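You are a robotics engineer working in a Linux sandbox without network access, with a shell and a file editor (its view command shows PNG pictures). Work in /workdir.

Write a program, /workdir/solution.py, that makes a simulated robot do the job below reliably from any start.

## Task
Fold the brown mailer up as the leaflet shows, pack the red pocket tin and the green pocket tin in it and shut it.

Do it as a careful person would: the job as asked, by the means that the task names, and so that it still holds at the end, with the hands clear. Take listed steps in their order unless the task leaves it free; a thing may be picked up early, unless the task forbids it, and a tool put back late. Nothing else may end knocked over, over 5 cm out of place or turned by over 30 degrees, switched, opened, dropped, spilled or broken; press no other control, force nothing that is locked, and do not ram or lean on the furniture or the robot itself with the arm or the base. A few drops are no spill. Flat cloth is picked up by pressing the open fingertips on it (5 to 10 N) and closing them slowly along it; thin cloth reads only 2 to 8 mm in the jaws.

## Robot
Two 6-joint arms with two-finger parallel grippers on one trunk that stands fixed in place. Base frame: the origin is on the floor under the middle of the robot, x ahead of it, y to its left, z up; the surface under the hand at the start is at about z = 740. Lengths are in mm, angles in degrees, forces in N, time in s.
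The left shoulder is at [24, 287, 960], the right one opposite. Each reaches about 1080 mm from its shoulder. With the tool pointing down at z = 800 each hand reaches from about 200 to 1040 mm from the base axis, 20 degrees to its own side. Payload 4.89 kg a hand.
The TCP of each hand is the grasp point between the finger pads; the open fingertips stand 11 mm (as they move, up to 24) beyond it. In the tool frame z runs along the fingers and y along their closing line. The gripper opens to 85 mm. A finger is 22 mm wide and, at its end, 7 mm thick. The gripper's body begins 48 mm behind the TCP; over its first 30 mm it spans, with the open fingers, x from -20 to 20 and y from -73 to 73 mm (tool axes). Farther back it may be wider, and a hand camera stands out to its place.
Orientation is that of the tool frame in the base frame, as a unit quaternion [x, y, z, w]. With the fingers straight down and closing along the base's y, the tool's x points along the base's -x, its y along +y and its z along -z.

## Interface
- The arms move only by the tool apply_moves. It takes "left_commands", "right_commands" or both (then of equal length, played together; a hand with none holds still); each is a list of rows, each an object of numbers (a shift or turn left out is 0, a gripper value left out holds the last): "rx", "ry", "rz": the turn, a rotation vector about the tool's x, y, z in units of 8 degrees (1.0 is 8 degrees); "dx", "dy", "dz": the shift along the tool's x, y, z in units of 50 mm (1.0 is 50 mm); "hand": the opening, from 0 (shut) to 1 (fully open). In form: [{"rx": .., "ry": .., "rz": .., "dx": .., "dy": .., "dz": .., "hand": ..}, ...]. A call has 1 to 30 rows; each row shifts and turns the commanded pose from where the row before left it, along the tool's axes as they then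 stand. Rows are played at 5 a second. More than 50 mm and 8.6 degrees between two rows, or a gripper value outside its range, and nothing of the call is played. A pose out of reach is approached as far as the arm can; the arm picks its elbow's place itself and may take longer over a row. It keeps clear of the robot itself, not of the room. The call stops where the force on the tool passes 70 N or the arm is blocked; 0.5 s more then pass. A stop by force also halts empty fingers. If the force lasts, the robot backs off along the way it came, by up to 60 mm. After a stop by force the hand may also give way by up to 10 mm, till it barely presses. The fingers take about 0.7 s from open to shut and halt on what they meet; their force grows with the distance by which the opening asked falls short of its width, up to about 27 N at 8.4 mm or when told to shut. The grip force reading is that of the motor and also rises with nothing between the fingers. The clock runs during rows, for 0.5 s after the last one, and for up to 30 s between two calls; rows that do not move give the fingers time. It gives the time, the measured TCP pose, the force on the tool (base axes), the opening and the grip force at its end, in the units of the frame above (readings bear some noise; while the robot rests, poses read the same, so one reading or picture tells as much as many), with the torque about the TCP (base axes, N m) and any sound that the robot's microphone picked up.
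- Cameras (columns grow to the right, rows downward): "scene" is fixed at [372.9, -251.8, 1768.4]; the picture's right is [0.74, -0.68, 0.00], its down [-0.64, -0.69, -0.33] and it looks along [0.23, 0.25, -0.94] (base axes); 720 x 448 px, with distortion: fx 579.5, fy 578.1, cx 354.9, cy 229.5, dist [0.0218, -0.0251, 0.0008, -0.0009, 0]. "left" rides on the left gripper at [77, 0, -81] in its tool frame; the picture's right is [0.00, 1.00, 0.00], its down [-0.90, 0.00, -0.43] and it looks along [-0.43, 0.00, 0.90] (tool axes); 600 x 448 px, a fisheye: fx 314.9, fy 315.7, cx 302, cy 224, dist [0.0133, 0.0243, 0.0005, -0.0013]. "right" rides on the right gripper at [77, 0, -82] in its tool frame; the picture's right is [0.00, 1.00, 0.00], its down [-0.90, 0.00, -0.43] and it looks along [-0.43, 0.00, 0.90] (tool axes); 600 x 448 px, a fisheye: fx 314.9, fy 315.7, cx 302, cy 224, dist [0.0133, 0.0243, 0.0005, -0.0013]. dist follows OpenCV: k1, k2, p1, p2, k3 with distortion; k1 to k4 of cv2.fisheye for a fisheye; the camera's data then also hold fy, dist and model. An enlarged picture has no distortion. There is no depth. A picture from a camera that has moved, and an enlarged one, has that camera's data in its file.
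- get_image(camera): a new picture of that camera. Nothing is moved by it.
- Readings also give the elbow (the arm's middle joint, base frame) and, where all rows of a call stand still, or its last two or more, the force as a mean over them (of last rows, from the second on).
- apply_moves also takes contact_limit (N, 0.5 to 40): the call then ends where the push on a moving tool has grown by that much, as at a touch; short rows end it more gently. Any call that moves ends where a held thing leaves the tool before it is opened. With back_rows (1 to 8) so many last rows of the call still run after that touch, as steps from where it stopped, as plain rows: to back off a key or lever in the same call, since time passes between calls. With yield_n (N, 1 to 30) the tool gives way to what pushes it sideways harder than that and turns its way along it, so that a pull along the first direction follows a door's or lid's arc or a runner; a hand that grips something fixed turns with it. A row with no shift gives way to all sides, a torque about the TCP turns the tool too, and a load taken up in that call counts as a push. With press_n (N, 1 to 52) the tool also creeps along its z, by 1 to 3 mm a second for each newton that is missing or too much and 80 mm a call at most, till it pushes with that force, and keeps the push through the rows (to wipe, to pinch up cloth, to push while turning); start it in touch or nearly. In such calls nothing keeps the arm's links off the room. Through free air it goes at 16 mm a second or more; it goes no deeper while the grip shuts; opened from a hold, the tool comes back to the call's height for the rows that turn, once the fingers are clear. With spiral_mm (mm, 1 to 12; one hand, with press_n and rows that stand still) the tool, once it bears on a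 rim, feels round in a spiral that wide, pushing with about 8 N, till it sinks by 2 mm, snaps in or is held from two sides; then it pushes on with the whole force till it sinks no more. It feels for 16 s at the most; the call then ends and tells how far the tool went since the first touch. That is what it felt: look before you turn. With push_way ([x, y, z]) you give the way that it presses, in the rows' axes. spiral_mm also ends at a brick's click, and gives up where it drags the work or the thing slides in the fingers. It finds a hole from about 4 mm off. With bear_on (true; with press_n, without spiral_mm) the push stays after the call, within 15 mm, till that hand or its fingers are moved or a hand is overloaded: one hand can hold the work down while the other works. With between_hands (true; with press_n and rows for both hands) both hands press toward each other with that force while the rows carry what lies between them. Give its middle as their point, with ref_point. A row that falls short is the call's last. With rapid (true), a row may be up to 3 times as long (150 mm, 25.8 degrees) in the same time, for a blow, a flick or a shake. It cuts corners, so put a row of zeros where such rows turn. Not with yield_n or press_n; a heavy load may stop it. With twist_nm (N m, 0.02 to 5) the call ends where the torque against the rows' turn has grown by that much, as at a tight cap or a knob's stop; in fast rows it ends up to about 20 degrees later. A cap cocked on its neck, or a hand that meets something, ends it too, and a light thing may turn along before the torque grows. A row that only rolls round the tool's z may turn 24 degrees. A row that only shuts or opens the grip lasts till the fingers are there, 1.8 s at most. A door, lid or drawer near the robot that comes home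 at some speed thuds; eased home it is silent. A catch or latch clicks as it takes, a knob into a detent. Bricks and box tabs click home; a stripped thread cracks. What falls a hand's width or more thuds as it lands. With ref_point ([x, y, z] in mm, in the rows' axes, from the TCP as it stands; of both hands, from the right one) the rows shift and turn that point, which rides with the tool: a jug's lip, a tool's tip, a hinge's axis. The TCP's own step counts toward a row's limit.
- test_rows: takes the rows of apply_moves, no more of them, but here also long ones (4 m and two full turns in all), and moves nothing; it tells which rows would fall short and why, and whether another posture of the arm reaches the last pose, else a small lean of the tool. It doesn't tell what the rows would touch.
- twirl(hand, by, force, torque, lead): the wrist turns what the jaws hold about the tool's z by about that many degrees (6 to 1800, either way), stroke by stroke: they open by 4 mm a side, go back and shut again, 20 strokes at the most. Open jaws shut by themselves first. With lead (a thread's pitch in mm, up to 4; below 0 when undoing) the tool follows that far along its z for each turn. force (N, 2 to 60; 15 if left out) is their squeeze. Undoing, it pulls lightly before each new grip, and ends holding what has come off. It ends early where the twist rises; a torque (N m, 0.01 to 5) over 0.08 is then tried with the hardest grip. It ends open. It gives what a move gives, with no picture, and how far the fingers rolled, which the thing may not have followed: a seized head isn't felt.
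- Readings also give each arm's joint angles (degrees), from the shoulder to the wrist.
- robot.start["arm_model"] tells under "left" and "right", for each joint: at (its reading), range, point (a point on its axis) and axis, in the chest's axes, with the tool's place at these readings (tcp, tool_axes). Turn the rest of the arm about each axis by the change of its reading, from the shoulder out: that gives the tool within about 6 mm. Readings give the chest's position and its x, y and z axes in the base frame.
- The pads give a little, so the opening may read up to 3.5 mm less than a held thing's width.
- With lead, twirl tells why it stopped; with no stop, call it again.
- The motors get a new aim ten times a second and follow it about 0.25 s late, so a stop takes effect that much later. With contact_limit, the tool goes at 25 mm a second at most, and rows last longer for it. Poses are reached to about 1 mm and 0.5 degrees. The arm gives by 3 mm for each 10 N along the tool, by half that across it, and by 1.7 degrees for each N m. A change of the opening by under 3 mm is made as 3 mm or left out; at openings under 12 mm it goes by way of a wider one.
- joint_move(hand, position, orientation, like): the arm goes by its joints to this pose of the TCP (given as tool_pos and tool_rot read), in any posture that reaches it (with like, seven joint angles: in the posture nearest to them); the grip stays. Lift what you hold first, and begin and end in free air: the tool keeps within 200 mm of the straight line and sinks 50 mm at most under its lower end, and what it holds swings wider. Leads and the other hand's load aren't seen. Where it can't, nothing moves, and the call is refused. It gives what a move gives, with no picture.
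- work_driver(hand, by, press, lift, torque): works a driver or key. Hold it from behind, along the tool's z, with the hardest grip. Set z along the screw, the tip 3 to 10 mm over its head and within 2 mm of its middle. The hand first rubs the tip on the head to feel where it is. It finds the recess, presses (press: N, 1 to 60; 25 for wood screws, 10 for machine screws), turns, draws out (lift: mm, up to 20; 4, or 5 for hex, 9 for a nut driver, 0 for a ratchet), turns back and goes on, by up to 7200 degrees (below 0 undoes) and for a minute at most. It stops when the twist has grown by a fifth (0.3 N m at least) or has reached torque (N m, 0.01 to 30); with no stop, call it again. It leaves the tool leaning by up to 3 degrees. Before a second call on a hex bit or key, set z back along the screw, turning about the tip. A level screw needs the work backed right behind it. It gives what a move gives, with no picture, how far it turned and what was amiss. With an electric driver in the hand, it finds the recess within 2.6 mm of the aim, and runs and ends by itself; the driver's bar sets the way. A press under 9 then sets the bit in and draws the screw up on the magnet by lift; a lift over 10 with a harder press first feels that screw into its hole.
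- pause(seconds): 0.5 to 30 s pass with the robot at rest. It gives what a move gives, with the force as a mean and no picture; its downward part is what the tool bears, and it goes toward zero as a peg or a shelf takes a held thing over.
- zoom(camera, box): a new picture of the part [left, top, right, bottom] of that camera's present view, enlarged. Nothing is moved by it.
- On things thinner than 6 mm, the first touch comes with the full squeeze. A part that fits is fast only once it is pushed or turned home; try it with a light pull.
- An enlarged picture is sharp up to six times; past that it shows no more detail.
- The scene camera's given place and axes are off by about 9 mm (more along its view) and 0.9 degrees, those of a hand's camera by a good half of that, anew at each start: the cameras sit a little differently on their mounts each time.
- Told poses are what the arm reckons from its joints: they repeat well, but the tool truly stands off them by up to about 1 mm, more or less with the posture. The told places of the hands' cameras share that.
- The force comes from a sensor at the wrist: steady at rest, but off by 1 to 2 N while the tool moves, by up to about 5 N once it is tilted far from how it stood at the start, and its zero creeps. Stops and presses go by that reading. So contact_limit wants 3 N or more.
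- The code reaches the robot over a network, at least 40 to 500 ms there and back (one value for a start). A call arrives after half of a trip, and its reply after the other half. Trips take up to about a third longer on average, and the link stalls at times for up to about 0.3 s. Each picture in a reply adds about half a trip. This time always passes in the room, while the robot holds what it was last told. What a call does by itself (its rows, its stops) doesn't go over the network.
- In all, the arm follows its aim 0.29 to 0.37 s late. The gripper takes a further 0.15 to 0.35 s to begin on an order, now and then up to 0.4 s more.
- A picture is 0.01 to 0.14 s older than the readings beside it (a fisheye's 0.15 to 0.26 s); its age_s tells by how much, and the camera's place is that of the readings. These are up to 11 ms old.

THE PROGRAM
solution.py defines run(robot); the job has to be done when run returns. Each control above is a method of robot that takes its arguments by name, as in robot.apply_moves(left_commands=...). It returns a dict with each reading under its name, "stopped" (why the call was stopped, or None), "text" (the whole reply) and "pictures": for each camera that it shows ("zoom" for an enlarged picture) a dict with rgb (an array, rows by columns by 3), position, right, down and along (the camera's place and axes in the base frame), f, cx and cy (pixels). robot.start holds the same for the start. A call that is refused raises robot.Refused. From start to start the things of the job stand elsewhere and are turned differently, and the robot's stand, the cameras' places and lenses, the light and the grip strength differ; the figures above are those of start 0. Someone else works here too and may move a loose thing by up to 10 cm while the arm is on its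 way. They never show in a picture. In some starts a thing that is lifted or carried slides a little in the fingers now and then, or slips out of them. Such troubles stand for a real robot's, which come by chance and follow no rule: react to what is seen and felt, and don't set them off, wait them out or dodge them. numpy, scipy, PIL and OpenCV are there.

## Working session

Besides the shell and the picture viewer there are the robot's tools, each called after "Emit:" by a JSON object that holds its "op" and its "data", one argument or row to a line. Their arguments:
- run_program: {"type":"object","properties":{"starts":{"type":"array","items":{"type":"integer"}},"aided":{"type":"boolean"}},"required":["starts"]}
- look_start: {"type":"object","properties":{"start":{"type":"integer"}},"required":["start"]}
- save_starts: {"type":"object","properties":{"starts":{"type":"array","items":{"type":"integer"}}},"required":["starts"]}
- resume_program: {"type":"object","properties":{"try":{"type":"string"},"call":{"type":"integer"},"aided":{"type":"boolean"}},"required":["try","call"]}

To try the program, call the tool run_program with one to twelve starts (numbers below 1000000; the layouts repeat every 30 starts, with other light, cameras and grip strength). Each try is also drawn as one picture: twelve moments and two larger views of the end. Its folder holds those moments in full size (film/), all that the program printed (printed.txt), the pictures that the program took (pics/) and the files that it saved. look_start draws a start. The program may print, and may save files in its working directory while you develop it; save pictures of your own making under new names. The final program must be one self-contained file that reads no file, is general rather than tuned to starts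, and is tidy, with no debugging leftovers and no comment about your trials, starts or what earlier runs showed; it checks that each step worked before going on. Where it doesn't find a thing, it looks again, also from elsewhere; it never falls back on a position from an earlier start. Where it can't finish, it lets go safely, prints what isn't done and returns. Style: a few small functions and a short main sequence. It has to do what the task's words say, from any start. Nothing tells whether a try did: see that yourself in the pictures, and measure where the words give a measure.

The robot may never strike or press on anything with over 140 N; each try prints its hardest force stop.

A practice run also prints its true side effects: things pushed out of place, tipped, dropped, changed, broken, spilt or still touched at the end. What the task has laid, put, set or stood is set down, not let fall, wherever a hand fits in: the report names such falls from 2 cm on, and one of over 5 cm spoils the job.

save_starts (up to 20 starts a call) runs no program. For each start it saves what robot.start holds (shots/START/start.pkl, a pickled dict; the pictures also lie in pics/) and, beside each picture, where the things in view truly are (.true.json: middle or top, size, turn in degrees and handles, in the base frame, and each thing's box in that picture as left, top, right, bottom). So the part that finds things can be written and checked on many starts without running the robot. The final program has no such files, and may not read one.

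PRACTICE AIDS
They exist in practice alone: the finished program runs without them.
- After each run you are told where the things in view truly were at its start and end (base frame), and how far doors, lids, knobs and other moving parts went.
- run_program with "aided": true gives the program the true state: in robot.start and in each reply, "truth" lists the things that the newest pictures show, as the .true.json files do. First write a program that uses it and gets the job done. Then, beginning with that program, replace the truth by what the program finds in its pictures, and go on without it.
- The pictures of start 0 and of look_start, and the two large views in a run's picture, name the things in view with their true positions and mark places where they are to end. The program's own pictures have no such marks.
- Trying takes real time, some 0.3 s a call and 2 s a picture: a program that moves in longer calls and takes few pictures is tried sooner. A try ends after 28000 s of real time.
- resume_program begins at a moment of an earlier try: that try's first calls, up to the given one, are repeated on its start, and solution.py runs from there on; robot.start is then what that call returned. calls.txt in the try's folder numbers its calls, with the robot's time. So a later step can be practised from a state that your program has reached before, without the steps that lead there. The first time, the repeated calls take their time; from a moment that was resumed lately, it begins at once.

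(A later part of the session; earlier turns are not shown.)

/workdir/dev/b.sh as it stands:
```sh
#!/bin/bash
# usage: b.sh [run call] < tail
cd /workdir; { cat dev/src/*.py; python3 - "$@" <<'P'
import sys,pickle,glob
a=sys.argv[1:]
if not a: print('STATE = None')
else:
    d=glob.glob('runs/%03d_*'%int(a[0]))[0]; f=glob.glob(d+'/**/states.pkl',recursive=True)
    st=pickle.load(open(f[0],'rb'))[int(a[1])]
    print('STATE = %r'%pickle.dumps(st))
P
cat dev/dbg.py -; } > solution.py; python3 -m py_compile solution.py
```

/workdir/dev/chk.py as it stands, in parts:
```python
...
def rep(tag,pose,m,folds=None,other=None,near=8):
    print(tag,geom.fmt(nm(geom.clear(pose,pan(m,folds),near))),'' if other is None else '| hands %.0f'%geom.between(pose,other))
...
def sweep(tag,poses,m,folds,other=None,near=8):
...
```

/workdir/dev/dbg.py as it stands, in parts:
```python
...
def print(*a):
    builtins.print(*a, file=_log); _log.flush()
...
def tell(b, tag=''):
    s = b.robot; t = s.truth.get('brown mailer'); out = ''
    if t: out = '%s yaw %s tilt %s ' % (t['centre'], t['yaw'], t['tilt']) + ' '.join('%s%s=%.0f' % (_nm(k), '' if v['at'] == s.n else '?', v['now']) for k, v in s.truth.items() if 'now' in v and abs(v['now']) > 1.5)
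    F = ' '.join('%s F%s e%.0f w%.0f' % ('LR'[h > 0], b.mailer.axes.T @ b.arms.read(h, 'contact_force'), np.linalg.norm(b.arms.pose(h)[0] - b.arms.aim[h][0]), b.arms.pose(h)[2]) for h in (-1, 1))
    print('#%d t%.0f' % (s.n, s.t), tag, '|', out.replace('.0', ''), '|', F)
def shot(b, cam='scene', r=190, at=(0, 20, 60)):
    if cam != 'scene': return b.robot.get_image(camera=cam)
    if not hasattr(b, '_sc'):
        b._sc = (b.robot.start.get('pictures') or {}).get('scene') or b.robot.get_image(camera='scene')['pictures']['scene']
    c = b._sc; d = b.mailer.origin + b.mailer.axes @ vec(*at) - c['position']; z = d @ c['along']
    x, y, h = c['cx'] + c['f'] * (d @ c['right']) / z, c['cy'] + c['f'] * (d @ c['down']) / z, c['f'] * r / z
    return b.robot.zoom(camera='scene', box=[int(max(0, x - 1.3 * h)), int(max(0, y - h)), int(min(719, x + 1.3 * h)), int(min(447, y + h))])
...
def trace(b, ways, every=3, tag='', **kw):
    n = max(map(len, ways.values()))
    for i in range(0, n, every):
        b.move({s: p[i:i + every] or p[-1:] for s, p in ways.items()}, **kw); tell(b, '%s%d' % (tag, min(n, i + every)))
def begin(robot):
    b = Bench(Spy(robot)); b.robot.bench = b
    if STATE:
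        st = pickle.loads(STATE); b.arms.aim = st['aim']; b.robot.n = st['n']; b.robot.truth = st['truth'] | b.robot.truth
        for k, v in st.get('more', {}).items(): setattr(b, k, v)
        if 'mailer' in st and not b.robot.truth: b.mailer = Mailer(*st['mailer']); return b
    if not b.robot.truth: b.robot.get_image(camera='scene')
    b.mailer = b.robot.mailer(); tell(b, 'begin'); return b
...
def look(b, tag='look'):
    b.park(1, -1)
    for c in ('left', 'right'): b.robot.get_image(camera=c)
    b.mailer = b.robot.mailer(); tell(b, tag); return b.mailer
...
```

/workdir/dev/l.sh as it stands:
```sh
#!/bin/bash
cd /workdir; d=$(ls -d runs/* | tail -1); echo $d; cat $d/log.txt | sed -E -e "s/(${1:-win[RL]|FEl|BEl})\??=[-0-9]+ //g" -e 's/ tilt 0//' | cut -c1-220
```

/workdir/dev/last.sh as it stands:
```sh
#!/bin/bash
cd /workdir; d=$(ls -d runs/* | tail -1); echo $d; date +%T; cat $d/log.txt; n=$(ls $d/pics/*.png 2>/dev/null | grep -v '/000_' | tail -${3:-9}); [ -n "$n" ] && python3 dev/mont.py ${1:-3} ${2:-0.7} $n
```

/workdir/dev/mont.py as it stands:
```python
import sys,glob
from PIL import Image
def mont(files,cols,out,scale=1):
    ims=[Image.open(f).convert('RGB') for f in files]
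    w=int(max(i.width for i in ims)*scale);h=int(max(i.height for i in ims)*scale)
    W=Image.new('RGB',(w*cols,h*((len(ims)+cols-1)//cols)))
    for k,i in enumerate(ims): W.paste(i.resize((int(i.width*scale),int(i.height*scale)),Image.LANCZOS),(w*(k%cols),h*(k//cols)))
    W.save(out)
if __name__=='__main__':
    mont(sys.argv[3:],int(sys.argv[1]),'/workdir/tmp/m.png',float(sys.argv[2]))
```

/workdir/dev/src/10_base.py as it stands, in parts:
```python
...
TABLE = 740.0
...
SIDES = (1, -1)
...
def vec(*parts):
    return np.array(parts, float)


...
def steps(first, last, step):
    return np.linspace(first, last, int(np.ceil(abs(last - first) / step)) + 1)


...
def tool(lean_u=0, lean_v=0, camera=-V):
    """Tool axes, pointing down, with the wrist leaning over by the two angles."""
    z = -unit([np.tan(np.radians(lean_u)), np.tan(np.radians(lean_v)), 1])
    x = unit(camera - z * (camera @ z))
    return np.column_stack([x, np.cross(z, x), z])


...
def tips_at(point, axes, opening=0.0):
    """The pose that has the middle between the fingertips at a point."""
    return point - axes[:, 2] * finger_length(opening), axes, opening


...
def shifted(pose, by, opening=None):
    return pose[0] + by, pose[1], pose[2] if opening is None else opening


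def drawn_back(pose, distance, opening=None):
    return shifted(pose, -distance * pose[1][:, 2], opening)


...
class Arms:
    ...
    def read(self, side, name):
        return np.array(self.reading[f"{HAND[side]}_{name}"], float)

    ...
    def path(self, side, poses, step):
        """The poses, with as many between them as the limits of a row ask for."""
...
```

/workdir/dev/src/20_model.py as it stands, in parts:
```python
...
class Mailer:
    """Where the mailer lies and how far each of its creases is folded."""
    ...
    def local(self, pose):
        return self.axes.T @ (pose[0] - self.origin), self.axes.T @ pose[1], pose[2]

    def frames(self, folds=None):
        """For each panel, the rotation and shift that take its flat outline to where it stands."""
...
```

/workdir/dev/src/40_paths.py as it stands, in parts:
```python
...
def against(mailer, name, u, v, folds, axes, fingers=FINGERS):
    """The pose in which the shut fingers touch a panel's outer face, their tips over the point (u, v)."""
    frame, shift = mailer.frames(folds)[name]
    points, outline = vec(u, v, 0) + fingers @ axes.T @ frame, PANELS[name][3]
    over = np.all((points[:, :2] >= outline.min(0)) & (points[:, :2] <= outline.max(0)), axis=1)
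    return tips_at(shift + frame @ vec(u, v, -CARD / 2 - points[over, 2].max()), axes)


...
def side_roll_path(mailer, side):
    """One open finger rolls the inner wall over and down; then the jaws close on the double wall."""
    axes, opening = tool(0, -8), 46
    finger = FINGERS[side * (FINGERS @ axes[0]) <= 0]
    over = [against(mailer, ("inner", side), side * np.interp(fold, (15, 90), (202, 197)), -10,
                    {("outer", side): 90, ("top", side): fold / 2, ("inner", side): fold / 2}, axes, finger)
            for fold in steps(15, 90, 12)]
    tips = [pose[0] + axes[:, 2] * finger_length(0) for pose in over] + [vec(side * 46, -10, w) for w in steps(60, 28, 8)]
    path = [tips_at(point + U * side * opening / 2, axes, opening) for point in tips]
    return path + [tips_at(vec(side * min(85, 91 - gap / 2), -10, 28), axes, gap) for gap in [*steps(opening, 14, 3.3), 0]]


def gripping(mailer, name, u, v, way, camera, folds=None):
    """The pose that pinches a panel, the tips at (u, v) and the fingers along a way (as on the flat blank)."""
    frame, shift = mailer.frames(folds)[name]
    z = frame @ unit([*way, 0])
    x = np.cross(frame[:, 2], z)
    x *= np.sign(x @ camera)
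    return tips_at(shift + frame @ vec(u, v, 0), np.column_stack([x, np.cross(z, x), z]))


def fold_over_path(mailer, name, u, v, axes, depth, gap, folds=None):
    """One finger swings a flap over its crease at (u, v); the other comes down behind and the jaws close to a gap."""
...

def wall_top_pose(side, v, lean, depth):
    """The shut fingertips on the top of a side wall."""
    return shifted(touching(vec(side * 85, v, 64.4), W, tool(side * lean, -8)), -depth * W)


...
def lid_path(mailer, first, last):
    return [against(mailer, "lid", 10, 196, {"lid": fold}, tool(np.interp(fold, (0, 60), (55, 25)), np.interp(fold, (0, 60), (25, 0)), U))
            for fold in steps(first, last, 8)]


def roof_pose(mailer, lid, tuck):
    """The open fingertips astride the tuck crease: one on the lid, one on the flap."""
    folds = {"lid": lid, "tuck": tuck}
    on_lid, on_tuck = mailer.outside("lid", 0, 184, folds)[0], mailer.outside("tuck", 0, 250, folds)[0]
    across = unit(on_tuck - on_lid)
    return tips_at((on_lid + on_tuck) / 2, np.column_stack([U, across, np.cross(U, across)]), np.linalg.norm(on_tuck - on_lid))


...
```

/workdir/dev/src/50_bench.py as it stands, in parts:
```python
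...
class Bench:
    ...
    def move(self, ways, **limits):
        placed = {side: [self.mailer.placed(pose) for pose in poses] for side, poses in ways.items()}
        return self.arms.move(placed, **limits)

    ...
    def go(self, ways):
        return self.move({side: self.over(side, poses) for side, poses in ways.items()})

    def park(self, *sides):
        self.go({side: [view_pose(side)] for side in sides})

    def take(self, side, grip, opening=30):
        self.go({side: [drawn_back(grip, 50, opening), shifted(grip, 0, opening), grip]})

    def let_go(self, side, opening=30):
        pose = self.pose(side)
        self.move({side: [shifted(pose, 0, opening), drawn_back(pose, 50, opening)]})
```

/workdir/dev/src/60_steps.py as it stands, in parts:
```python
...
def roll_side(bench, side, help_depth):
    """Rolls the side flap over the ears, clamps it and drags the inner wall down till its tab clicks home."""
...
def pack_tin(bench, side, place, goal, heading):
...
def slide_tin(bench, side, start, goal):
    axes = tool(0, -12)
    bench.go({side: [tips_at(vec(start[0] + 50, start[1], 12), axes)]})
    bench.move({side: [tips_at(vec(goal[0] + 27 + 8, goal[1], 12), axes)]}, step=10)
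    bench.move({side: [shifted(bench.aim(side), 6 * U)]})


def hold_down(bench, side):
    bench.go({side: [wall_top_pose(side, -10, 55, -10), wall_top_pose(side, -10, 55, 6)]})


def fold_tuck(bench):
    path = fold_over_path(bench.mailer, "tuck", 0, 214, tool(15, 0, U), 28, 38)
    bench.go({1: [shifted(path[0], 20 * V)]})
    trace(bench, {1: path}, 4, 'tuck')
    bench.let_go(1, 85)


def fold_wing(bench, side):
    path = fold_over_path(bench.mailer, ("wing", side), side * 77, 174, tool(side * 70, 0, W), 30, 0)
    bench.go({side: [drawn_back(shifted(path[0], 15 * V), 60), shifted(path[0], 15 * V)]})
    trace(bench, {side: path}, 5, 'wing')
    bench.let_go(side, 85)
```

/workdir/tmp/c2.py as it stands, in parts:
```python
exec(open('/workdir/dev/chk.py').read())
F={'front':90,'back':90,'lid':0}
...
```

Emit:
{"op": "resume_program", "data": {
  "try": "032_start9",
  "call": 106,
  "aided": true
}}

```text
start 9: the program ran to its end; ended at 446 s after 56 calls; force stops 0; side effects: none; picture: runs/033_start9/film.png
truly, at the start (base frame, mm): brown mailer middle [554.0, -14.0, 741.0], turned -87.0 degrees; red pocket tin middle [617.0, 267.0, 749.0], turned 150.0 degrees; brown mailer inside top [558.0, -14.0, 743.0], turned -87.0 degrees; green pocket tin middle [742.0, -205.0, 749.0], turned -35.0 degrees; brown mailer right inner wall middle [562.0, -203.0, 741.0], turned to -0.0 degrees (shut 90.0, open 0.0); brown mailer right wall top middle [561.0, -169.0, 741.0], turned to -0.0 degrees (shut 90.0, open 0.0); brown mailer right outer wall middle [559.0, -134.0, 741.0], turned to -0.0 degrees (shut 90.0, open 0.0); brown mailer right front ear middle [477.0, -125.0, 741.0], turned to -0.0 degrees (shut 90.0, open 0.0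); brown mailer left inner wall middle [546.0, 174.0, 741.0], turned to -0.0 degrees (shut 90.0, open 0.0); brown mailer left wall top middle [547.0, 140.0, 741.0], turned to -0.0 degrees (shut 90.0, open 0.0); brown mailer left back ear middle [631.0, 97.0, 741.0], turned to 0.0 degrees (shut 90.0, open 0.0); brown mailer right back ear middle [640.0, -118.0, 741.0], turned to 0.0 degrees (shut 90.0, open 0.0); brown mailer left lid wing middle [714.0, 93.0, 741.0], turned to 0.0 degrees (shut 90.0, open 0.0); brown mailer left outer wall middle [549.0, 106.0, 741.0], turned to -0.0 degrees (shut 90.0, open 0.0); brown mailer front wall middle [472.0, -18.0, 741.0], turned to -0.0 degrees (shut 90.0, open 0.0); brown mailer right lid wing middle [723.0, -107.0, 741.0], turned to 0.0 degrees (shut 90.0, open 0.0)
truly, at the end (base frame, mm): brown mailer middle [563.0, -7.0, 741.0], turned -76.0 degrees; red pocket tin middle [550.0, 25.0, 752.0], turned 159.0 degrees; brown mailer inside top [567.0, -6.0, 743.0], turned -76.0 degrees; green pocket tin middle [581.0, -26.0, 752.0], turned -54.0 degrees; brown mailer left lid wing middle [580.0, 101.0, 853.0], turned to -0.5 degrees (shut 90.0, open 0.0); brown mailer tuck flap middle [587.0, 0.0, 929.0], turned to 1.3 degrees (shut 90.0, open 0.0); brown mailer left inner wall middle [536.0, 99.0, 811.0], turned to 43.4 degrees (shut 90.0, open 0.0); brown mailer right lid wing middle [601.0, -73.0, 848.0], turned to 97.5 degrees (shut 90.0, open 0.0); brown mailer lid middle [604.0, 4.0, 853.0], turned to 13.9 degrees (shut 90.0, open 0.0); brown mailer left wall top middle [530.0, 123.0, 789.0], turned to 53.4 degrees (shut 90.0, open 0.0); brown mailer right wall top middle [584.0, -89.0, 804.0], turned to 91.4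 degrees (shut 90.0, open 0.0); brown mailer left back ear middle [570.0, 85.0, 772.0], turned to 83.8 degrees (shut 90.0, open 0.0); brown mailer left outer wall middle [536.0, 101.0, 763.0], turned to 43.7 degrees (shut 90.0, open 0.0); brown mailer left front ear middle [514.0, 70.0, 771.0], turned to 86.1 degrees (shut 90.0, open 0.0); brown mailer right outer wall middle [585.0, -93.0, 773.0], turned to 89.6 degrees (shut 90.0, open 0.0); brown mailer right inner wall middle [583.0, -86.0, 774.0], turned to 87.9 degrees (shut 90.0, open 0.0)
truly, parts that move: brown mailer right inner wall turns from 90 (shut) to 0 (open) degrees: -0 at the start, -0 to 111.1 on the way, 87.9 at the end; brown mailer right wall top turns from 90 (shut) to 0 (open) degrees: -0 at the start, -0 to 92.8 on the way, 91.4 at the end; brown mailer right outer wall turns from 90 (shut) to 0 (open) degrees: -0 at the start, -0 to 90.1 on the way, 89.6 at the end; brown mailer right front ear turns from 90 (shut) to 0 (open) degrees: -0 at the start, -0 to 89.6 on the way, 89.4 at the end; brown mailer left inner wall turns from 90 (shut) to 0 (open) degrees: -0 at the start, -0 to 78.9 on the way, 43.4 at the end; brown mailer left wall top turns from 90 (shut) to 0 (open) degrees: -0 at the start, -0 to 89.4 on the way, 53.4 at the end; brown mailer left back ear turns from 90 (shut) to 0 (open) degrees: 0 at the start, 0 to 91.7 on the way, 83.8 at the end; brown mailer right back ear turns from 90 (shut) to 0 (open) degrees: 0 at the start, 0 to 89.6 on the way, 89.4 at the end
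```

```bash
cd /workdir; dev/l.sh 'FE[lr]|BE[lr]|out[LR]|innR|topR'; dev/last.sh 4 0.6 12 >/dev/null
```

```text
runs/033_start9
#106 t295 begin | [615, -9, 741] yaw -87 winR?=7 front?=91 back?=81 | L F[ 1.6 -1.3 -2.2] e1 w0 R F[ 0.4  1.1 -0.7] e1 w0
#109 t312 clamped | [614, -8, 742] yaw -87 innL=75 winR=7 topL=89 front?=91 back?=90 | L F[4.3 2.  1.6] e4 w19 R F[-2.6 -0.8 -0.4] e1 w10
#110 t315 pressed | [614, -9, 741] yaw -87 innL=79 winR=7 topL=87 front?=91 back?=90 | L F[-0.9 -8.2 53.5] e25 w19 R F[-2.4  2.9 -0.4] e0 w10
#115 t322 two | [614, -10, 741] yaw -87 innL=43 winR=7 topL=54 front?=91 back?=90 | L F[ 2.5 -1.  -2. ] e1 w0 R F[ 0.8  1.4 -0.6] e1 w0
#116 t329 picked | [614, -10, 741] yaw -87 innL=43 winR=7 topL=54 front=91 back=90 | L F[ 1.2  1.1 -0.1] e1 w53 R F[ 0.4  0.9 -0.6] e0 w0
#117 t334 set | [614, -10, 741] yaw -87 innL=43 winR?=7 topL=54 front=91 back=90 | L F[0.6 0.7 0.4] e2 w53 R F[ 0.8  1.2 -0.5] e1 w0
[array([-9.2, -4.5, -1.4]), array([201.4, 117.6,  -1.4])]
#124 t346 tin1 | [614, -9, 741] yaw -87 innL=43 winR=7 topL=53 front?=91 back?=90 | L F[ 1.5 -1.2 -1.8] e2 w0 R F[ 0.8  1.1 -0.6] e1 w0
[array([-34.3,  -4.2,  -1.4]), array([202.4, 117.6,  -1.4])]
#125 t354 picked | [614, -9, 741] yaw -87 innL=43 winR=7 topL=53 front=91 back=90 | L F[ 2.3 -1.7 -2. ] e1 w0 R F[ 0.6  0.1 -0.2] e1 w54
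#126 t358 set | [614, -9, 741] yaw -87 innL=43 winR=7 topL?=53 front=91 back=90 | L F[ 1.4 -1.2 -1.5] e2 w0 R F[0.8 0.6 0.8] e1 w54
#130 t364 tin2 | [614, -9, 741] yaw -87 innL=43 winR=7 topL=53 front?=91 back?=90 | L F[ 2.  -1.5 -2. ] e1 w0 R F[ 0.7  1.4 -0.6] e1 w0
[array([-34.3,  -4.2,  -1.4]), array([22.8, 13.8, -1.4])]
#133 t374 tuck4 | [614, -9, 742] yaw -87 innL=53 winR=7 topL=67 front=91 back=90 tuck=2 lid=9 | L F[ 0.7 -4.   6.7] e5 w0 R F[ 0.5  1.5 -0.2] e1 w47
#134 t376 tuck8 | [614, -9, 741] yaw -87 innL=53 winR=7 topL=67 front=91 back=90 tuck=4 lid=24 | L F[ 0.4 -3.9  7.3] e5 w0 R F[-0.3  1.3  1.6] e1 w47
#135 t378 tuck12 | [614, -9, 741] yaw -87 innL=53 winR=7 topL=67 front=91 back=90 lid=33 | L F[ 0.5 -3.7  6.7] e5 w0 R F[ 0.6 -0.1  4.3] e1 w48
#136 t380 tuck16 | [614, -9, 741] yaw -87 innL=53 winR=7 topL=67 front=91 back=90 lid=32 | L F[ 0.5 -3.8  6.8] e5 w0 R F[-0.7  1.3  1.5] e1 w38
#140 t387 tuck | [605, -13, 741] yaw -93 innL=49 winR=7 topL=62 front?=91 back?=91 lid=14 | L F[ 1.4 -1.7 -1.3] e2 w0 R F[ 0.6  1.1 -0.6] e1 w0
#143 t399 wing5 | [605, -14, 742] yaw -93 tilt 1 innL=53 winR=30 topL=68 front=91 back?=91 lid=21 | L F[ 0.2 -3.6  8. ] e4 w0 R F[ 2.9  2.9 -0.6] e1 w47
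#144 t401 wing10 | [605, -14, 743] yaw -93 tilt 1 innL=53 winR=108 topL=68 front?=91 back?=91 lid=20 | L F[-1.1 -4.1  7.9] e4 w0 R F[ 3.   2.3 -0.5] e1 w48
#145 t404 wing15 | [603, -14, 742] yaw -94 innL=53 winR=138 topL=68 front?=91 back?=91 lid=13 | L F[ 1.3 -4.   8.5] e4 w0 R F[ 1.9  1.2 -0.2] e1 w39
#146 t407 wing20 | [600, -14, 742] yaw -96 innL=53 winR=166 topL=68 front?=91 back?=91 lid=8 | L F[-0.  -3.4  8.4] e4 w0 R F[ 1.5  1.2 -1. ] e1 w14
#147 t409 wing21 | [597, -14, 743] yaw -98 tilt 1 innL=53 winR=172 topL=68 front?=91 back?=91 lid=2 | L F[-1.1 -4.6  8.5] e4 w0 R F[ 3.5  3.9 -0.1] e2 w8
#151 t417 wing | [597, -15, 741] yaw -98 innL=46 winR=98 topL=59 front?=91 back?=91 lid=10 | L F[ 1.6 -0.9 -2. ] e2 w0 R F[ 0.4  1.5 -0.6] e1 w0
#154 t429 wing5 | [586, -10, 742] yaw -90 innL=46 winL=5 winR=98 topL=59 front=91 back?=90 lid=16 | L F[ 0.8 -1.8 -1.3] e3 w47 R F[ 1.3  1.2 10.5] e4 w0
#155 t431 wing10 | [568, -7, 741] yaw -79 innL=46 winL=4 winR=98 topL?=59 front=91 back=88 lid=17 | L F[ 0.1 -2.  -1.1] e3 w47 R F[0.6 1.9 9.6] e3 w0
#156 t434 wing15 | [563, -6, 742] yaw -76 innL=43 winR=98 topL?=59 front=91 back=88 lid=14 | L F[ 1.1 -2.1 -1.8] e3 w38 R F[0.1 0.9 9.4] e3 w0
#157 t436 wing20 | [563, -6, 742] yaw -76 innL=43 winR=98 topL?=59 front=91 back=88 lid=14 | L F[ 1.8 -2.7 -2.2] e2 w13 R F[0.3 0.9 9.6] e3 w0
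#158 t438 wing21 | [563, -6, 742] yaw -76 innL=43 winR=98 topL?=59 front=91 back=88 lid=14 | L F[ 1.4 -3.5 -2.2] e3 w0 R F[0.1 1.1 9.4] e3 w0
#162 t444 wing | [563, -7, 741] yaw -76 innL=43 winR=98 topL=53 front?=91 back?=88 lid=14 | L F[ 1.2 -1.9 -2.1] e2 w0 R F[ 1.1  0.8 -0.5] e1 w0
```

View /workdir/tmp/m.png

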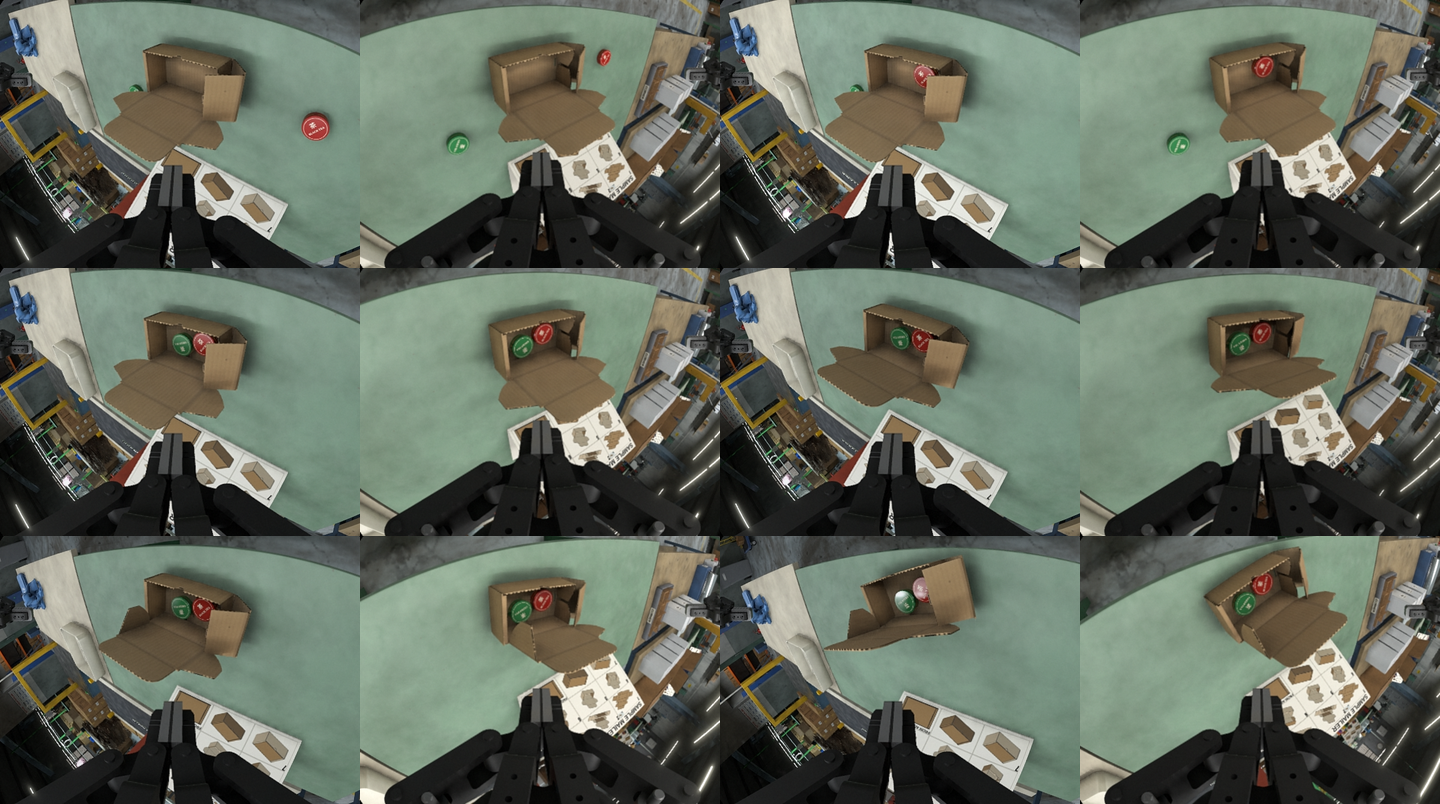

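```bash
cd /workdir
python3 - <<'E'
p='dev/src/40_paths.py'; s=open(p).read()
a=s.index('    path = [tips_at(point + U * side * opening / 2'); b=s.index('def gripping')
s=s[:a]+'''    path = [tips_at(point + U * side * opening / 2, axes, opening) for point in tips]
    for gap in [*steps(opening, 14, 3.3), 0]:
        low = np.interp(gap, (0, 22, 32, opening), (15, 12, 15, 26))
        path.append(tips_at(vec(side * min(85, 91 - gap / 2), -10, low), axes, gap))
    return path


'''+s[b:]
s=s.replace('''def wall_top_pose''','''def side_wall_pose(side):
    return tips_at(vec(side * 85, -26, 40), tool(0, -40))


def tuck_pose(mailer, fold):
    """The right hand pinches the tuck flap from the side."""
    return gripping(mailer, "tuck", 52, 246, (-1, 0), mailer.frames({"tuck": fold})["tuck"][0][:, 1], {"tuck": fold})


def wall_top_pose''')
open(p,'w').write(s)
p='dev/src/60_steps.py'; s=open(p).read()
a=s.index('def hold_down'); b=s.index('def fold_wing')
s=s[:a]+'''def hold_down(bench, side):
    bench.go({side: [wall_top_pose(side, -10, 55, -10), wall_top_pose(side, -10, 55, 11)]})


def fold_tuck(bench):
    mailer = bench.mailer
    bench.take(1, tuck_pose(mailer, mailer.folds["tuck"]), 50)
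    trace(bench, {1: [tuck_pose(mailer, fold) for fold in (*steps(mailer.folds["tuck"], 140, 8), *steps(132, 80, 8))]}, 6, 'tuck')
    bench.let_go(1)


'''+s[b:]
open(p,'w').write(s)
E
cat > tmp/c3.py <<'E'
exec(open('/workdir/dev/chk.py').read())
F={'front':90,'back':90,'lid':0}
for s in SIDES: F.update({('front ear',s):90,('back ear',s):90,('outer',s):90,('top',s):90,('inner',s):90})
m=Mailer(0,0,0,F)
A=steps(0,140,10)
sweep('tuck',[tuck_pose(m,a) for a in A],m,[{'tuck':a} for a in A],shifted(side_wall_pose(-1),0,9.5))
m.folds.update({'tuck':80,'lid':15,('wing',-1):95})
rep('hold',shifted(side_wall_pose(-1),0,30),m)
m.folds['lid']=5
P=fold_over_path(m,('wing',1),77,174,tool(70,0,W),30,0)
sweep('wing',P,m,[{('wing',1):min(170,max(-5,i*11-8))} for i in range(len(P))],shifted(side_wall_pose(-1),0,9.5))
m.folds.update({'tuck':0,'lid':0,('wing',-1):0}); P=side_roll_path(m,-1); rep('roll',shifted(P[-1],-8*W,9.5),m)
E
python3 tmp/c3.py
dev/b.sh 32 106 <<'E'
def run(robot):
    b = begin(robot); b.robot.truth['back']['now'] = 90; b.mailer = b.robot.mailer()
    b.take(1, side_wall_pose(1))
    roll_side(b, -1, 0); b.let_go(-1); b.let_go(1); b.look('two')
    if b.mailer.folds['top', -1] < 80: return
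    T = lambda c: b.robot.truth[c + ' pocket tin']['centre'][:2]
    L = lambda: print([b.mailer.local((vec(*T(c), TABLE), np.eye(3), 0))[0] for c in ('red', 'green')])
    pack_tin(b, -1, T('red'), (-13, -4), 0); L()
    slide_tin(b, -1, (-13, -4), (-36, -5)); b.look('tin1'); L()
    pack_tin(b, 1, T('green'), (22, 13), -30); b.look('tin2'); L()
    b.take(-1, side_wall_pose(-1)); fold_tuck(b); b.let_go(-1); b.look('tuck')
    for s in (1, -1):
        b.take(-s, side_wall_pose(-s)); fold_wing(b, s); b.let_go(-s); b.look('wing')
E
```

```text
tuck n=15 pad/tuck:-1.4@1 fol/tuck:-1.4@12 link/wingR:-1.4@13 fol/wingR:-1.4@14 Hpad/front:-1.3@0 Hfol/front:-1.0@0 Hpad/innerL:-0.3@0 Hfol/innerL:-0.3@0 Hpad/outerL:0.0@0 Hfol/outerL:0.0@0 Hpad/topL:1.2@0 Hfol/topL:1.2@0 Hpad/front earL:3.3@0 Hfol/front earL:3.3@0 fol/lid:5.2@14 Hlin/front:5.5@0 Hlin/outerL:5.9@0 pad/lid:6.7@14 pad/wingR:6.7@14 Hlin/topL:7.7@0 | hands 116
hold fol/front:-1.3 padN/front:-1.3 link/front:5.4 
wing n=21 pad/wingR:-1.4@8 pad/lid:-1.4@20 fol/wingR:-1.4@6 fol/lid:-1.4@20 Hpad/front:-1.3@0 Hfol/front:-1.0@0 Hpad/innerL:-0.3@0 Hfol/innerL:-0.3@0 Hpad/outerL:0.0@0 Hfol/outerL:0.0@0 Hpad/topL:1.2@0 Hfol/topL:1.2@0 link/lid:2.1@20 link/wingR:2.6@20 Hpad/front earL:3.3@0 Hfol/front earL:3.3@0 Hlin/front:5.5@0 Hlin/outerL:5.9@0 Hlin/topL:7.7@0 | hands 98
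roll padN/innerL:-0.3 fol/innerL:-0.3 fol/outerL:0.0 padP/outerL:0.0 link/innerL:1.2 link/outerL:1.5 link/topL:2.8 padP/front earL:3.3 fol/front earL:3.3 padN/front earL:3.4 padN/base:3.8 fol/topL:4.0 padP/base:4.1 padP/back earL:4.6 padN/back earL:4.6 link/front earL:4.8 link/back earL:6.5 padP/table:6.6 padN/table:6.6 padN/outerL:6.7 padP/innerL:6.9 
```

```bash
cd /workdir; sed -i 's/vec(side \* 85, -26, 40), tool(0, -40)/vec(side * 85, -8, 46), tool(0, -40)/' dev/src/40_paths.py solution.py; python3 tmp/c3.py | sed -n 2p
```

```text
hold link/front:1.6 
```

Emit:
{"op": "resume_program", "data": {
  "try": "032_start9",
  "call": 106,
  "aided": true
}}

```text
start 9: the program ran to its end; ended at 458 s after 60 calls; force stops 0; side effects: none; picture: runs/034_start9/film.png
truly, at the start (base frame, mm): brown mailer middle [554.0, -14.0, 741.0], turned -87.0 degrees; red pocket tin middle [617.0, 267.0, 749.0], turned 150.0 degrees; brown mailer inside top [558.0, -14.0, 743.0], turned -87.0 degrees; green pocket tin middle [742.0, -205.0, 749.0], turned -35.0 degrees; brown mailer right inner wall middle [562.0, -203.0, 741.0], turned to -0.0 degrees (shut 90.0, open 0.0); brown mailer right wall top middle [561.0, -169.0, 741.0], turned to -0.0 degrees (shut 90.0, open 0.0); brown mailer right outer wall middle [559.0, -134.0, 741.0], turned to -0.0 degrees (shut 90.0, open 0.0); brown mailer right front ear middle [477.0, -125.0, 741.0], turned to -0.0 degrees (shut 90.0, open 0.0); brown mailer left inner wall middle [546.0, 174.0, 741.0], turned to -0.0 degrees (shut 90.0, open 0.0); brown mailer left wall top middle [547.0, 140.0, 741.0], turned to -0.0 degrees (shut 90.0, open 0.0); brown mailer left back ear middle [631.0, 97.0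, 741.0], turned to 0.0 degrees (shut 90.0, open 0.0); brown mailer right back ear middle [640.0, -118.0, 741.0], turned to 0.0 degrees (shut 90.0, open 0.0); brown mailer left lid wing middle [714.0, 93.0, 741.0], turned to 0.0 degrees (shut 90.0, open 0.0); brown mailer left outer wall middle [549.0, 106.0, 741.0], turned to -0.0 degrees (shut 90.0, open 0.0); brown mailer front wall middle [472.0, -18.0, 741.0], turned to -0.0 degrees (shut 90.0, open 0.0); brown mailer right lid wing middle [723.0, -107.0, 741.0], turned to 0.0 degrees (shut 90.0, open 0.0)
truly, at the end (base frame, mm): brown mailer middle [615.0, -14.0, 741.0], turned -87.0 degrees; red pocket tin middle [609.0, 16.0, 752.0], turned 149.0 degrees; brown mailer inside top [619.0, -14.0, 743.0], turned -87.0 degrees; green pocket tin middle [630.0, -35.0, 752.0], turned -65.0 degrees; brown mailer right lid wing middle [648.0, -87.0, 855.0], turned to 96.3 degrees (shut 90.0, open 0.0); brown mailer left lid wing middle [641.0, 62.0, 855.0], turned to 95.2 degrees (shut 90.0, open 0.0); brown mailer tuck flap middle [643.0, -13.0, 915.0], turned to 69.5 degrees (shut 90.0, open 0.0); brown mailer right wall top middle [619.0, -99.0, 805.0], turned to 90.3 degrees (shut 90.0, open 0.0); brown mailer left wall top middle [610.0, 71.0, 805.0], turned to 89.3 degrees (shut 90.0, open 0.0); brown mailer lid middle [667.0, -12.0, 854.0], turned to -1.2 degrees (shut 90.0, open 0.0); brown mailer right outer wall middle [619.0, -103.0, 773.0], turned to 89.6 degrees (shut 90.0, open 0.0); brown mailer left outer wall middle [610.0, 74.0, 773.0], turned to 89.6 degrees (shut 90.0, open 0.0); brown mailer right inner wall middle [619.0, -96.0, 774.0], turned to 89.1 degrees (shut 90.0, open 0.0); brown mailer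 left inner wall middle [611.0, 67.0, 774.0], turned to 90.0 degrees (shut 90.0, open 0.0); brown mailer front wall middle [563.0, -17.0, 773.0], turned to 90.4 degrees (shut 90.0, open 0.0); brown mailer back wall middle [666.0, -12.0, 773.0], turned to 89.8 degrees (shut 90.0, open 0.0)
truly, parts that move: brown mailer right inner wall turns from 90 (shut) to 0 (open) degrees: -0 at the start, -0 to 89.1 on the way, 89.1 at the end; brown mailer right wall top turns from 90 (shut) to 0 (open) degrees: -0 at the start, -0 to 92.6 on the way, 90.3 at the end; brown mailer right outer wall turns from 90 (shut) to 0 (open) degrees: -0 at the start, -0 to 90.3 on the way, 89.6 at the end; brown mailer right front ear turns from 90 (shut) to 0 (open) degrees: -0 at the start, -0 to -0 on the way, -0 at the end; brown mailer left inner wall turns from 90 (shut) to 0 (open) degrees: -0 at the start, -0 to 108.6 on the way, 90 at the end; brown mailer left wall top turns from 90 (shut) to 0 (open) degrees: -0 at the start, -0 to 91.8 on the way, 89.3 at the end; brown mailer left back ear turns from 90 (shut) to 0 (open) degrees: 0 at the start, 0 to 89.8 on the way, 89.4 at the end; brown mailer right back ear turns from 90 (shut) to 0 (open) degrees: 0 at the start, 0 to 0 on the way, 0 at the end
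```

```bash
cd /workdir; dev/l.sh 'FE[lr]|BE[lr]|out[LR]|innR|topR|front|back'
```

```text
runs/034_start9
#106 t295 begin | [615, -9, 741] yaw -87 winR?=7 | L F[ 1.6 -1.3 -2.2] e1 w0 R F[ 0.4  1.1 -0.7] e1 w0
#109 t312 clamped | [615, -11, 742] yaw -87 innL=109 winR=7 topL=72 | L F[-2.1  1.   5. ] e3 w9 R F[ 3.8  1.4 -1.2] e1 w10
  #110 {'heard': 'click'}
#110 t315 pressed | [615, -11, 742] yaw -87 innL=90 winR=7 topL=91 | L F[-6.2 -5.7 43.8] e20 w9 R F[ 4.5  1.8 -1.4] e2 w10
#115 t322 two | [613, -11, 741] yaw -87 innL=88 winR=7 topL=92 | L F[ 3.  -0.6 -1.8] e1 w0 R F[ 0.6  1.1 -0.3] e1 w0
#116 t329 picked | [613, -11, 741] yaw -87 innL=88 winR=7 topL=92 | L F[0.9 0.6 0.8] e2 w53 R F[ 0.5  1.  -0.6] e1 w0
#117 t334 set | [613, -11, 741] yaw -87 innL=88 winR?=7 topL=92 | L F[0.7 1.  0.3] e2 w53 R F[ 0.6  1.1 -0.6] e1 w0
[array([-10.2,  -3.5,  -1.4]), array([200.5, 118.7,  -1.4])]
#124 t346 tin1 | [613, -10, 741] yaw -87 innL=88 winR=7 topL=92 | L F[ 1.6 -1.1 -2. ] e1 w0 R F[ 0.8  1.1 -0.8] e1 w0
[array([-31.2,  -3.4,  -1.4]), array([201.5, 118.6,  -1.4])]
#125 t353 picked | [613, -10, 741] yaw -87 innL?=88 winR=7 topL=92 | L F[ 2.3 -1.7 -1.6] e1 w0 R F[ 0.4  0.4 -0.4] e1 w54
#126 t358 set | [613, -10, 741] yaw -87 innL=88 winR=7 topL=92 | L F[ 2.5 -0.6 -1.5] e1 w0 R F[0.4 1.  1.2] e2 w54
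#130 t364 tin2 | [613, -10, 741] yaw -87 innL=88 winR=7 topL=92 | L F[ 1.4 -0.9 -1.3] e1 w0 R F[ 0.3  1.4 -0.3] e1 w0
[array([-31.2,  -3.4,  -1.4]), array([21.8, 14.9, -1.4])]
#133 t379 tuck6 | [614, -11, 742] yaw -87 innL=89 winR=7 topL=92 tuck=38 lid=2 | L F[ 2.2  2.9 -0.4] e2 w10 R F[-0.6  0.8 -0.6] e1 w3
#134 t382 tuck12 | [614, -11, 742] yaw -87 innL=89 winR=7 topL=92 tuck=85 lid=2 | L F[ 1.3  3.4 -1.1] e2 w10 R F[ 0.8  0.7 -1. ] e1 w3
#135 t384 tuck18 | [615, -12, 742] yaw -87 innL=89 winR=-23 topL=92 tuck=131 lid=2 | L F[1.7 2.5 0.1] e2 w10 R F[ 0.3 -0.1 -1. ] e1 w3
#136 t386 tuck24 | [614, -11, 742] yaw -87 innL=89 winR=-10 topL=92 tuck=102 lid=2 | L F[ 1.2  1.5 -0.5] e1 w10 R F[ 1.9  1.6 -0.8] e1 w3
#137 t388 tuck27 | [614, -11, 742] yaw -87 innL=89 winR=-10 topL=92 tuck=80 | L F[ 0.6  1.7 -0.7] e1 w10 R F[ 1.2  1.8 -1.7] e1 w3
#142 t395 tuck | [614, -12, 741] yaw -87 innL=89 winR=-10 topL=90 tuck=70 | L F[ 0.7 -0.6 -1.1] e1 w0 R F[ 1.   1.  -0.4] e1 w0
#145 t409 wing5 | [613, -13, 743] yaw -87 tilt 1 innL=90 winR=26 topL=90 tuck?=70 lid=7 | L F[-0.6  0.1 -0.9] e1 w10 R F[ 2.9  3.2 -0.5] e2 w47
#146 t411 wing10 | [614, -13, 743] yaw -87 tilt 1 innL=90 winR=108 topL=91 tuck?=70 lid=4 | L F[-0.8  2.  -1.4] e1 w10 R F[ 2.9  2.  -0.4] e2 w47
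#147 t413 wing15 | [614, -13, 742] yaw -87 innL=90 winR=134 topL=90 tuck=70 | L F[-0.4  2.1 -1.7] e2 w10 R F[ 1.6  1.  -0.2] e1 w38
#148 t416 wing20 | [614, -13, 742] yaw -87 innL=90 winR=167 topL=90 tuck=70 | L F[ 0.4  1.9 -0.9] e2 w10 R F[ 0.5  0.5 -0.6] e1 w10
#149 t418 wing21 | [614, -13, 742] yaw -87 innL=90 winR=172 topL=90 tuck=70 | L F[ 0.8  1.6 -0.8] e1 w10 R F[ 0.7  0.6 -0.9] e1 w8
#154 t426 wing | [614, -13, 741] yaw -87 innL=90 winR=96 topL=89 tuck=70 | L F[ 0.8 -0.8 -1.9] e1 w0 R F[ 0.7  1.3 -0.5] e2 w0
#157 t440 wing5 | [613, -14, 743] yaw -87 tilt 1 innL=90 winL=23 winR=96 topL=89 tuck?=70 lid=8 | L F[-1.  -1.3 -2.8] e2 w47 R F[ 2.8 -1.2 -0.7] e2 w10
#158 t442 wing10 | [614, -14, 743] yaw -87 tilt 1 innL=90 winL=106 winR=96 topL=89 tuck=70 lid=5 | L F[-0.6 -2.7 -2.7] e2 w47 R F[1.8 1.5 1.5] e2 w10
#159 t445 wing15 | [614, -14, 742] yaw -87 innL=90 winL=134 winR=96 topL=89 tuck=70 | L F[ 1.3 -3.4 -2.4] e2 w38 R F[ 2.6 -0.5  4.8] e2 w10
#160 t447 wing20 | [614, -14, 742] yaw -87 innL=90 winL=164 winR=96 topL=89 tuck=70 lid=-2 | L F[ 1.8 -2.7 -1.4] e2 w12 R F[ 1.5 -0.2  1.7] e1 w10
#161 t449 wing21 | [614, -14, 742] yaw -87 innL=90 winL=172 winR=96 topL=89 tuck=70 | L F[-0.2 -3.3 -1.7] e2 w7 R F[1.8 0.8 2.5] e1 w10
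#166 t457 wing | [615, -14, 741] yaw -87 innL=90 winL=95 winR=96 topL=89 tuck=70 | L F[ 2.  -1.8 -1.2] e2 w0 R F[ 0.8  1.2 -0.7] e1 w0
```

```bash
cd /workdir
cat >> dev/src/60_steps.py <<'E'
E
dev/b.sh 34 166 <<'E'
def run(robot):
    b = begin(robot); m = b.mailer
    hold_down(b, -1)
    P = lid_path(m, -8, 80)
    b.go({1: [shifted(P[0], 15 * V), P[0]]}); trace(b, {1: P}, 4, 'lid')
    b.move({1: lid_path(m, 80, 30)}); tell(b, 'rest'); b.park(1); b.robot.get_image(camera='right'); m = b.mailer = b.robot.mailer()
    L, T = m.folds['lid'], m.folds['tuck']
    K = [(L, T), (44, 82), (47, 96), (50, 106), (52, 114), (57, 114), (62, 112), (66, 108)]
    P = [roof_pose(m, *k) for k in K]
    b.go({1: [drawn_back(P[0], 40, P[0][2] + 8), shifted(P[0], 0, P[0][2] + 8)]})
    trace(b, {1: P}, 1, 'roof'); shot(b)
    b.move({1: [shifted(P[-1], 0, 65), drawn_back(P[-1], 50, 65)]}); tell(b, 'off'); shot(b)
    Q = [against(m, 'lid', 0, 198, {'lid': f}, tool(10, -5)) for f in (45, 55, 65, 72, 80, 85, 90, 94, 98)]
    b.go({1: Q[:1]}); trace(b, {1: Q[1:]}, 1, 'press')
    b.move({1: [shifted(Q[-1], 60 * W)]}); tell(b, 'off'); b.look('shut'); shot(b)
E
```

```text
(no output)
```

Emit:
{"op": "resume_program", "data": {
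  "try": "034_start9",
  "call": 166,
  "aided": true
}}

```text
start 9: the program ran to its end; ended at 524 s after 35 calls; force stops 0; side effects: none; picture: runs/035_start9/film.png
truly, at the start (base frame, mm): brown mailer middle [554.0, -14.0, 741.0], turned -87.0 degrees; red pocket tin middle [617.0, 267.0, 749.0], turned 150.0 degrees; brown mailer inside top [558.0, -14.0, 743.0], turned -87.0 degrees; green pocket tin middle [742.0, -205.0, 749.0], turned -35.0 degrees; brown mailer right inner wall middle [562.0, -203.0, 741.0], turned to -0.0 degrees (shut 90.0, open 0.0); brown mailer right wall top middle [561.0, -169.0, 741.0], turned to -0.0 degrees (shut 90.0, open 0.0); brown mailer right outer wall middle [559.0, -134.0, 741.0], turned to -0.0 degrees (shut 90.0, open 0.0); brown mailer right front ear middle [477.0, -125.0, 741.0], turned to -0.0 degrees (shut 90.0, open 0.0); brown mailer left inner wall middle [546.0, 174.0, 741.0], turned to -0.0 degrees (shut 90.0, open 0.0); brown mailer left wall top middle [547.0, 140.0, 741.0], turned to -0.0 degrees (shut 90.0, open 0.0); brown mailer left back ear middle [631.0, 97.0, 741.0], turned to 0.0 degrees (shut 90.0, open 0.0); brown mailer right back ear middle [640.0, -118.0, 741.0], turned to 0.0 degrees (shut 90.0, open 0.0); brown mailer left lid wing middle [714.0, 93.0, 741.0], turned to 0.0 degrees (shut 90.0, open 0.0); brown mailer left outer wall middle [549.0, 106.0, 741.0], turned to -0.0 degrees (shut 90.0, open 0.0); brown mailer front wall middle [472.0, -18.0, 741.0], turned to -0.0 degrees (shut 90.0, open 0.0); brown mailer right lid wing middle [723.0, -107.0, 741.0], turned to 0.0 degrees (shut 90.0, open 0.0)
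truly, at the end (base frame, mm): brown mailer right wall top middle [618.0, -100.0, 805.0], turned to 90.2 degrees (shut 90.0, open 0.0); brown mailer left wall top middle [611.0, 71.0, 805.0], turned to 89.4 degrees (shut 90.0, open 0.0); brown mailer right front ear middle [589.0, -101.0, 772.0], turned to 89.4 degrees (shut 90.0, open 0.0); brown mailer right lid wing middle [619.0, -89.0, 779.0], turned to 96.3 degrees (shut 90.0, open 0.0); brown mailer right outer wall middle [618.0, -103.0, 773.0], turned to 89.6 degrees (shut 90.0, open 0.0); brown mailer left lid wing middle [613.0, 60.0, 779.0], turned to 95.1 degrees (shut 90.0, open 0.0); brown mailer left outer wall middle [610.0, 74.0, 773.0], turned to 89.6 degrees (shut 90.0, open 0.0); brown mailer right inner wall middle [618.0, -96.0, 774.0], turned to 89.1 degrees (shut 90.0, open 0.0); brown mailer left inner wall middle [611.0, 67.0, 774.0], turned to 90.0 degrees (shut 90.0, open 0.0); brown mailer lid middle [615.0, -14.0, 802.0], turned to 91.5 degrees (shut 90.0, open 0.0); brown mailer front wall middle [563.0, -17.0, 773.0], turned to 89.2 degrees (shut 90.0, open 0.0); brown mailer tuck flap middle [566.0, -17.0, 772.0], turned to 88.1 degrees (shut 90.0, open 0.0); brown mailer back wall middle [665.0, -12.0, 773.0], turned to 91.2 degrees (shut 90.0, open 0.0)
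truly, parts that move: brown mailer right inner wall turns from 90 (shut) to 0 (open) degrees: -0 at the start, -0 to 89.1 on the way, 89.1 at the end; brown mailer right wall top turns from 90 (shut) to 0 (open) degrees: -0 at the start, -0 to 92.6 on the way, 90.2 at the end; brown mailer right outer wall turns from 90 (shut) to 0 (open) degrees: -0 at the start, -0 to 90.3 on the way, 89.6 at the end; brown mailer right front ear turns from 90 (shut) to 0 (open) degrees: -0 at the start, -0 to 89.4 on the way, 89.4 at the end; brown mailer left inner wall turns from 90 (shut) to 0 (open) degrees: -0 at the start, -0 to 108.6 on the way, 90 at the end; brown mailer left wall top turns from 90 (shut) to 0 (open) degrees: -0 at the start, -0 to 91.8 on the way, 89.4 at the end; brown mailer left back ear turns from 90 (shut) to 0 (open) degrees: 0 at the start, 0 to 89.8 on the way, 89.5 at the end; brown mailer right back ear turns from 90 (shut) to 0 (open) degrees: 0 at the start, 0 to 0 on the way, 0 at the end
```

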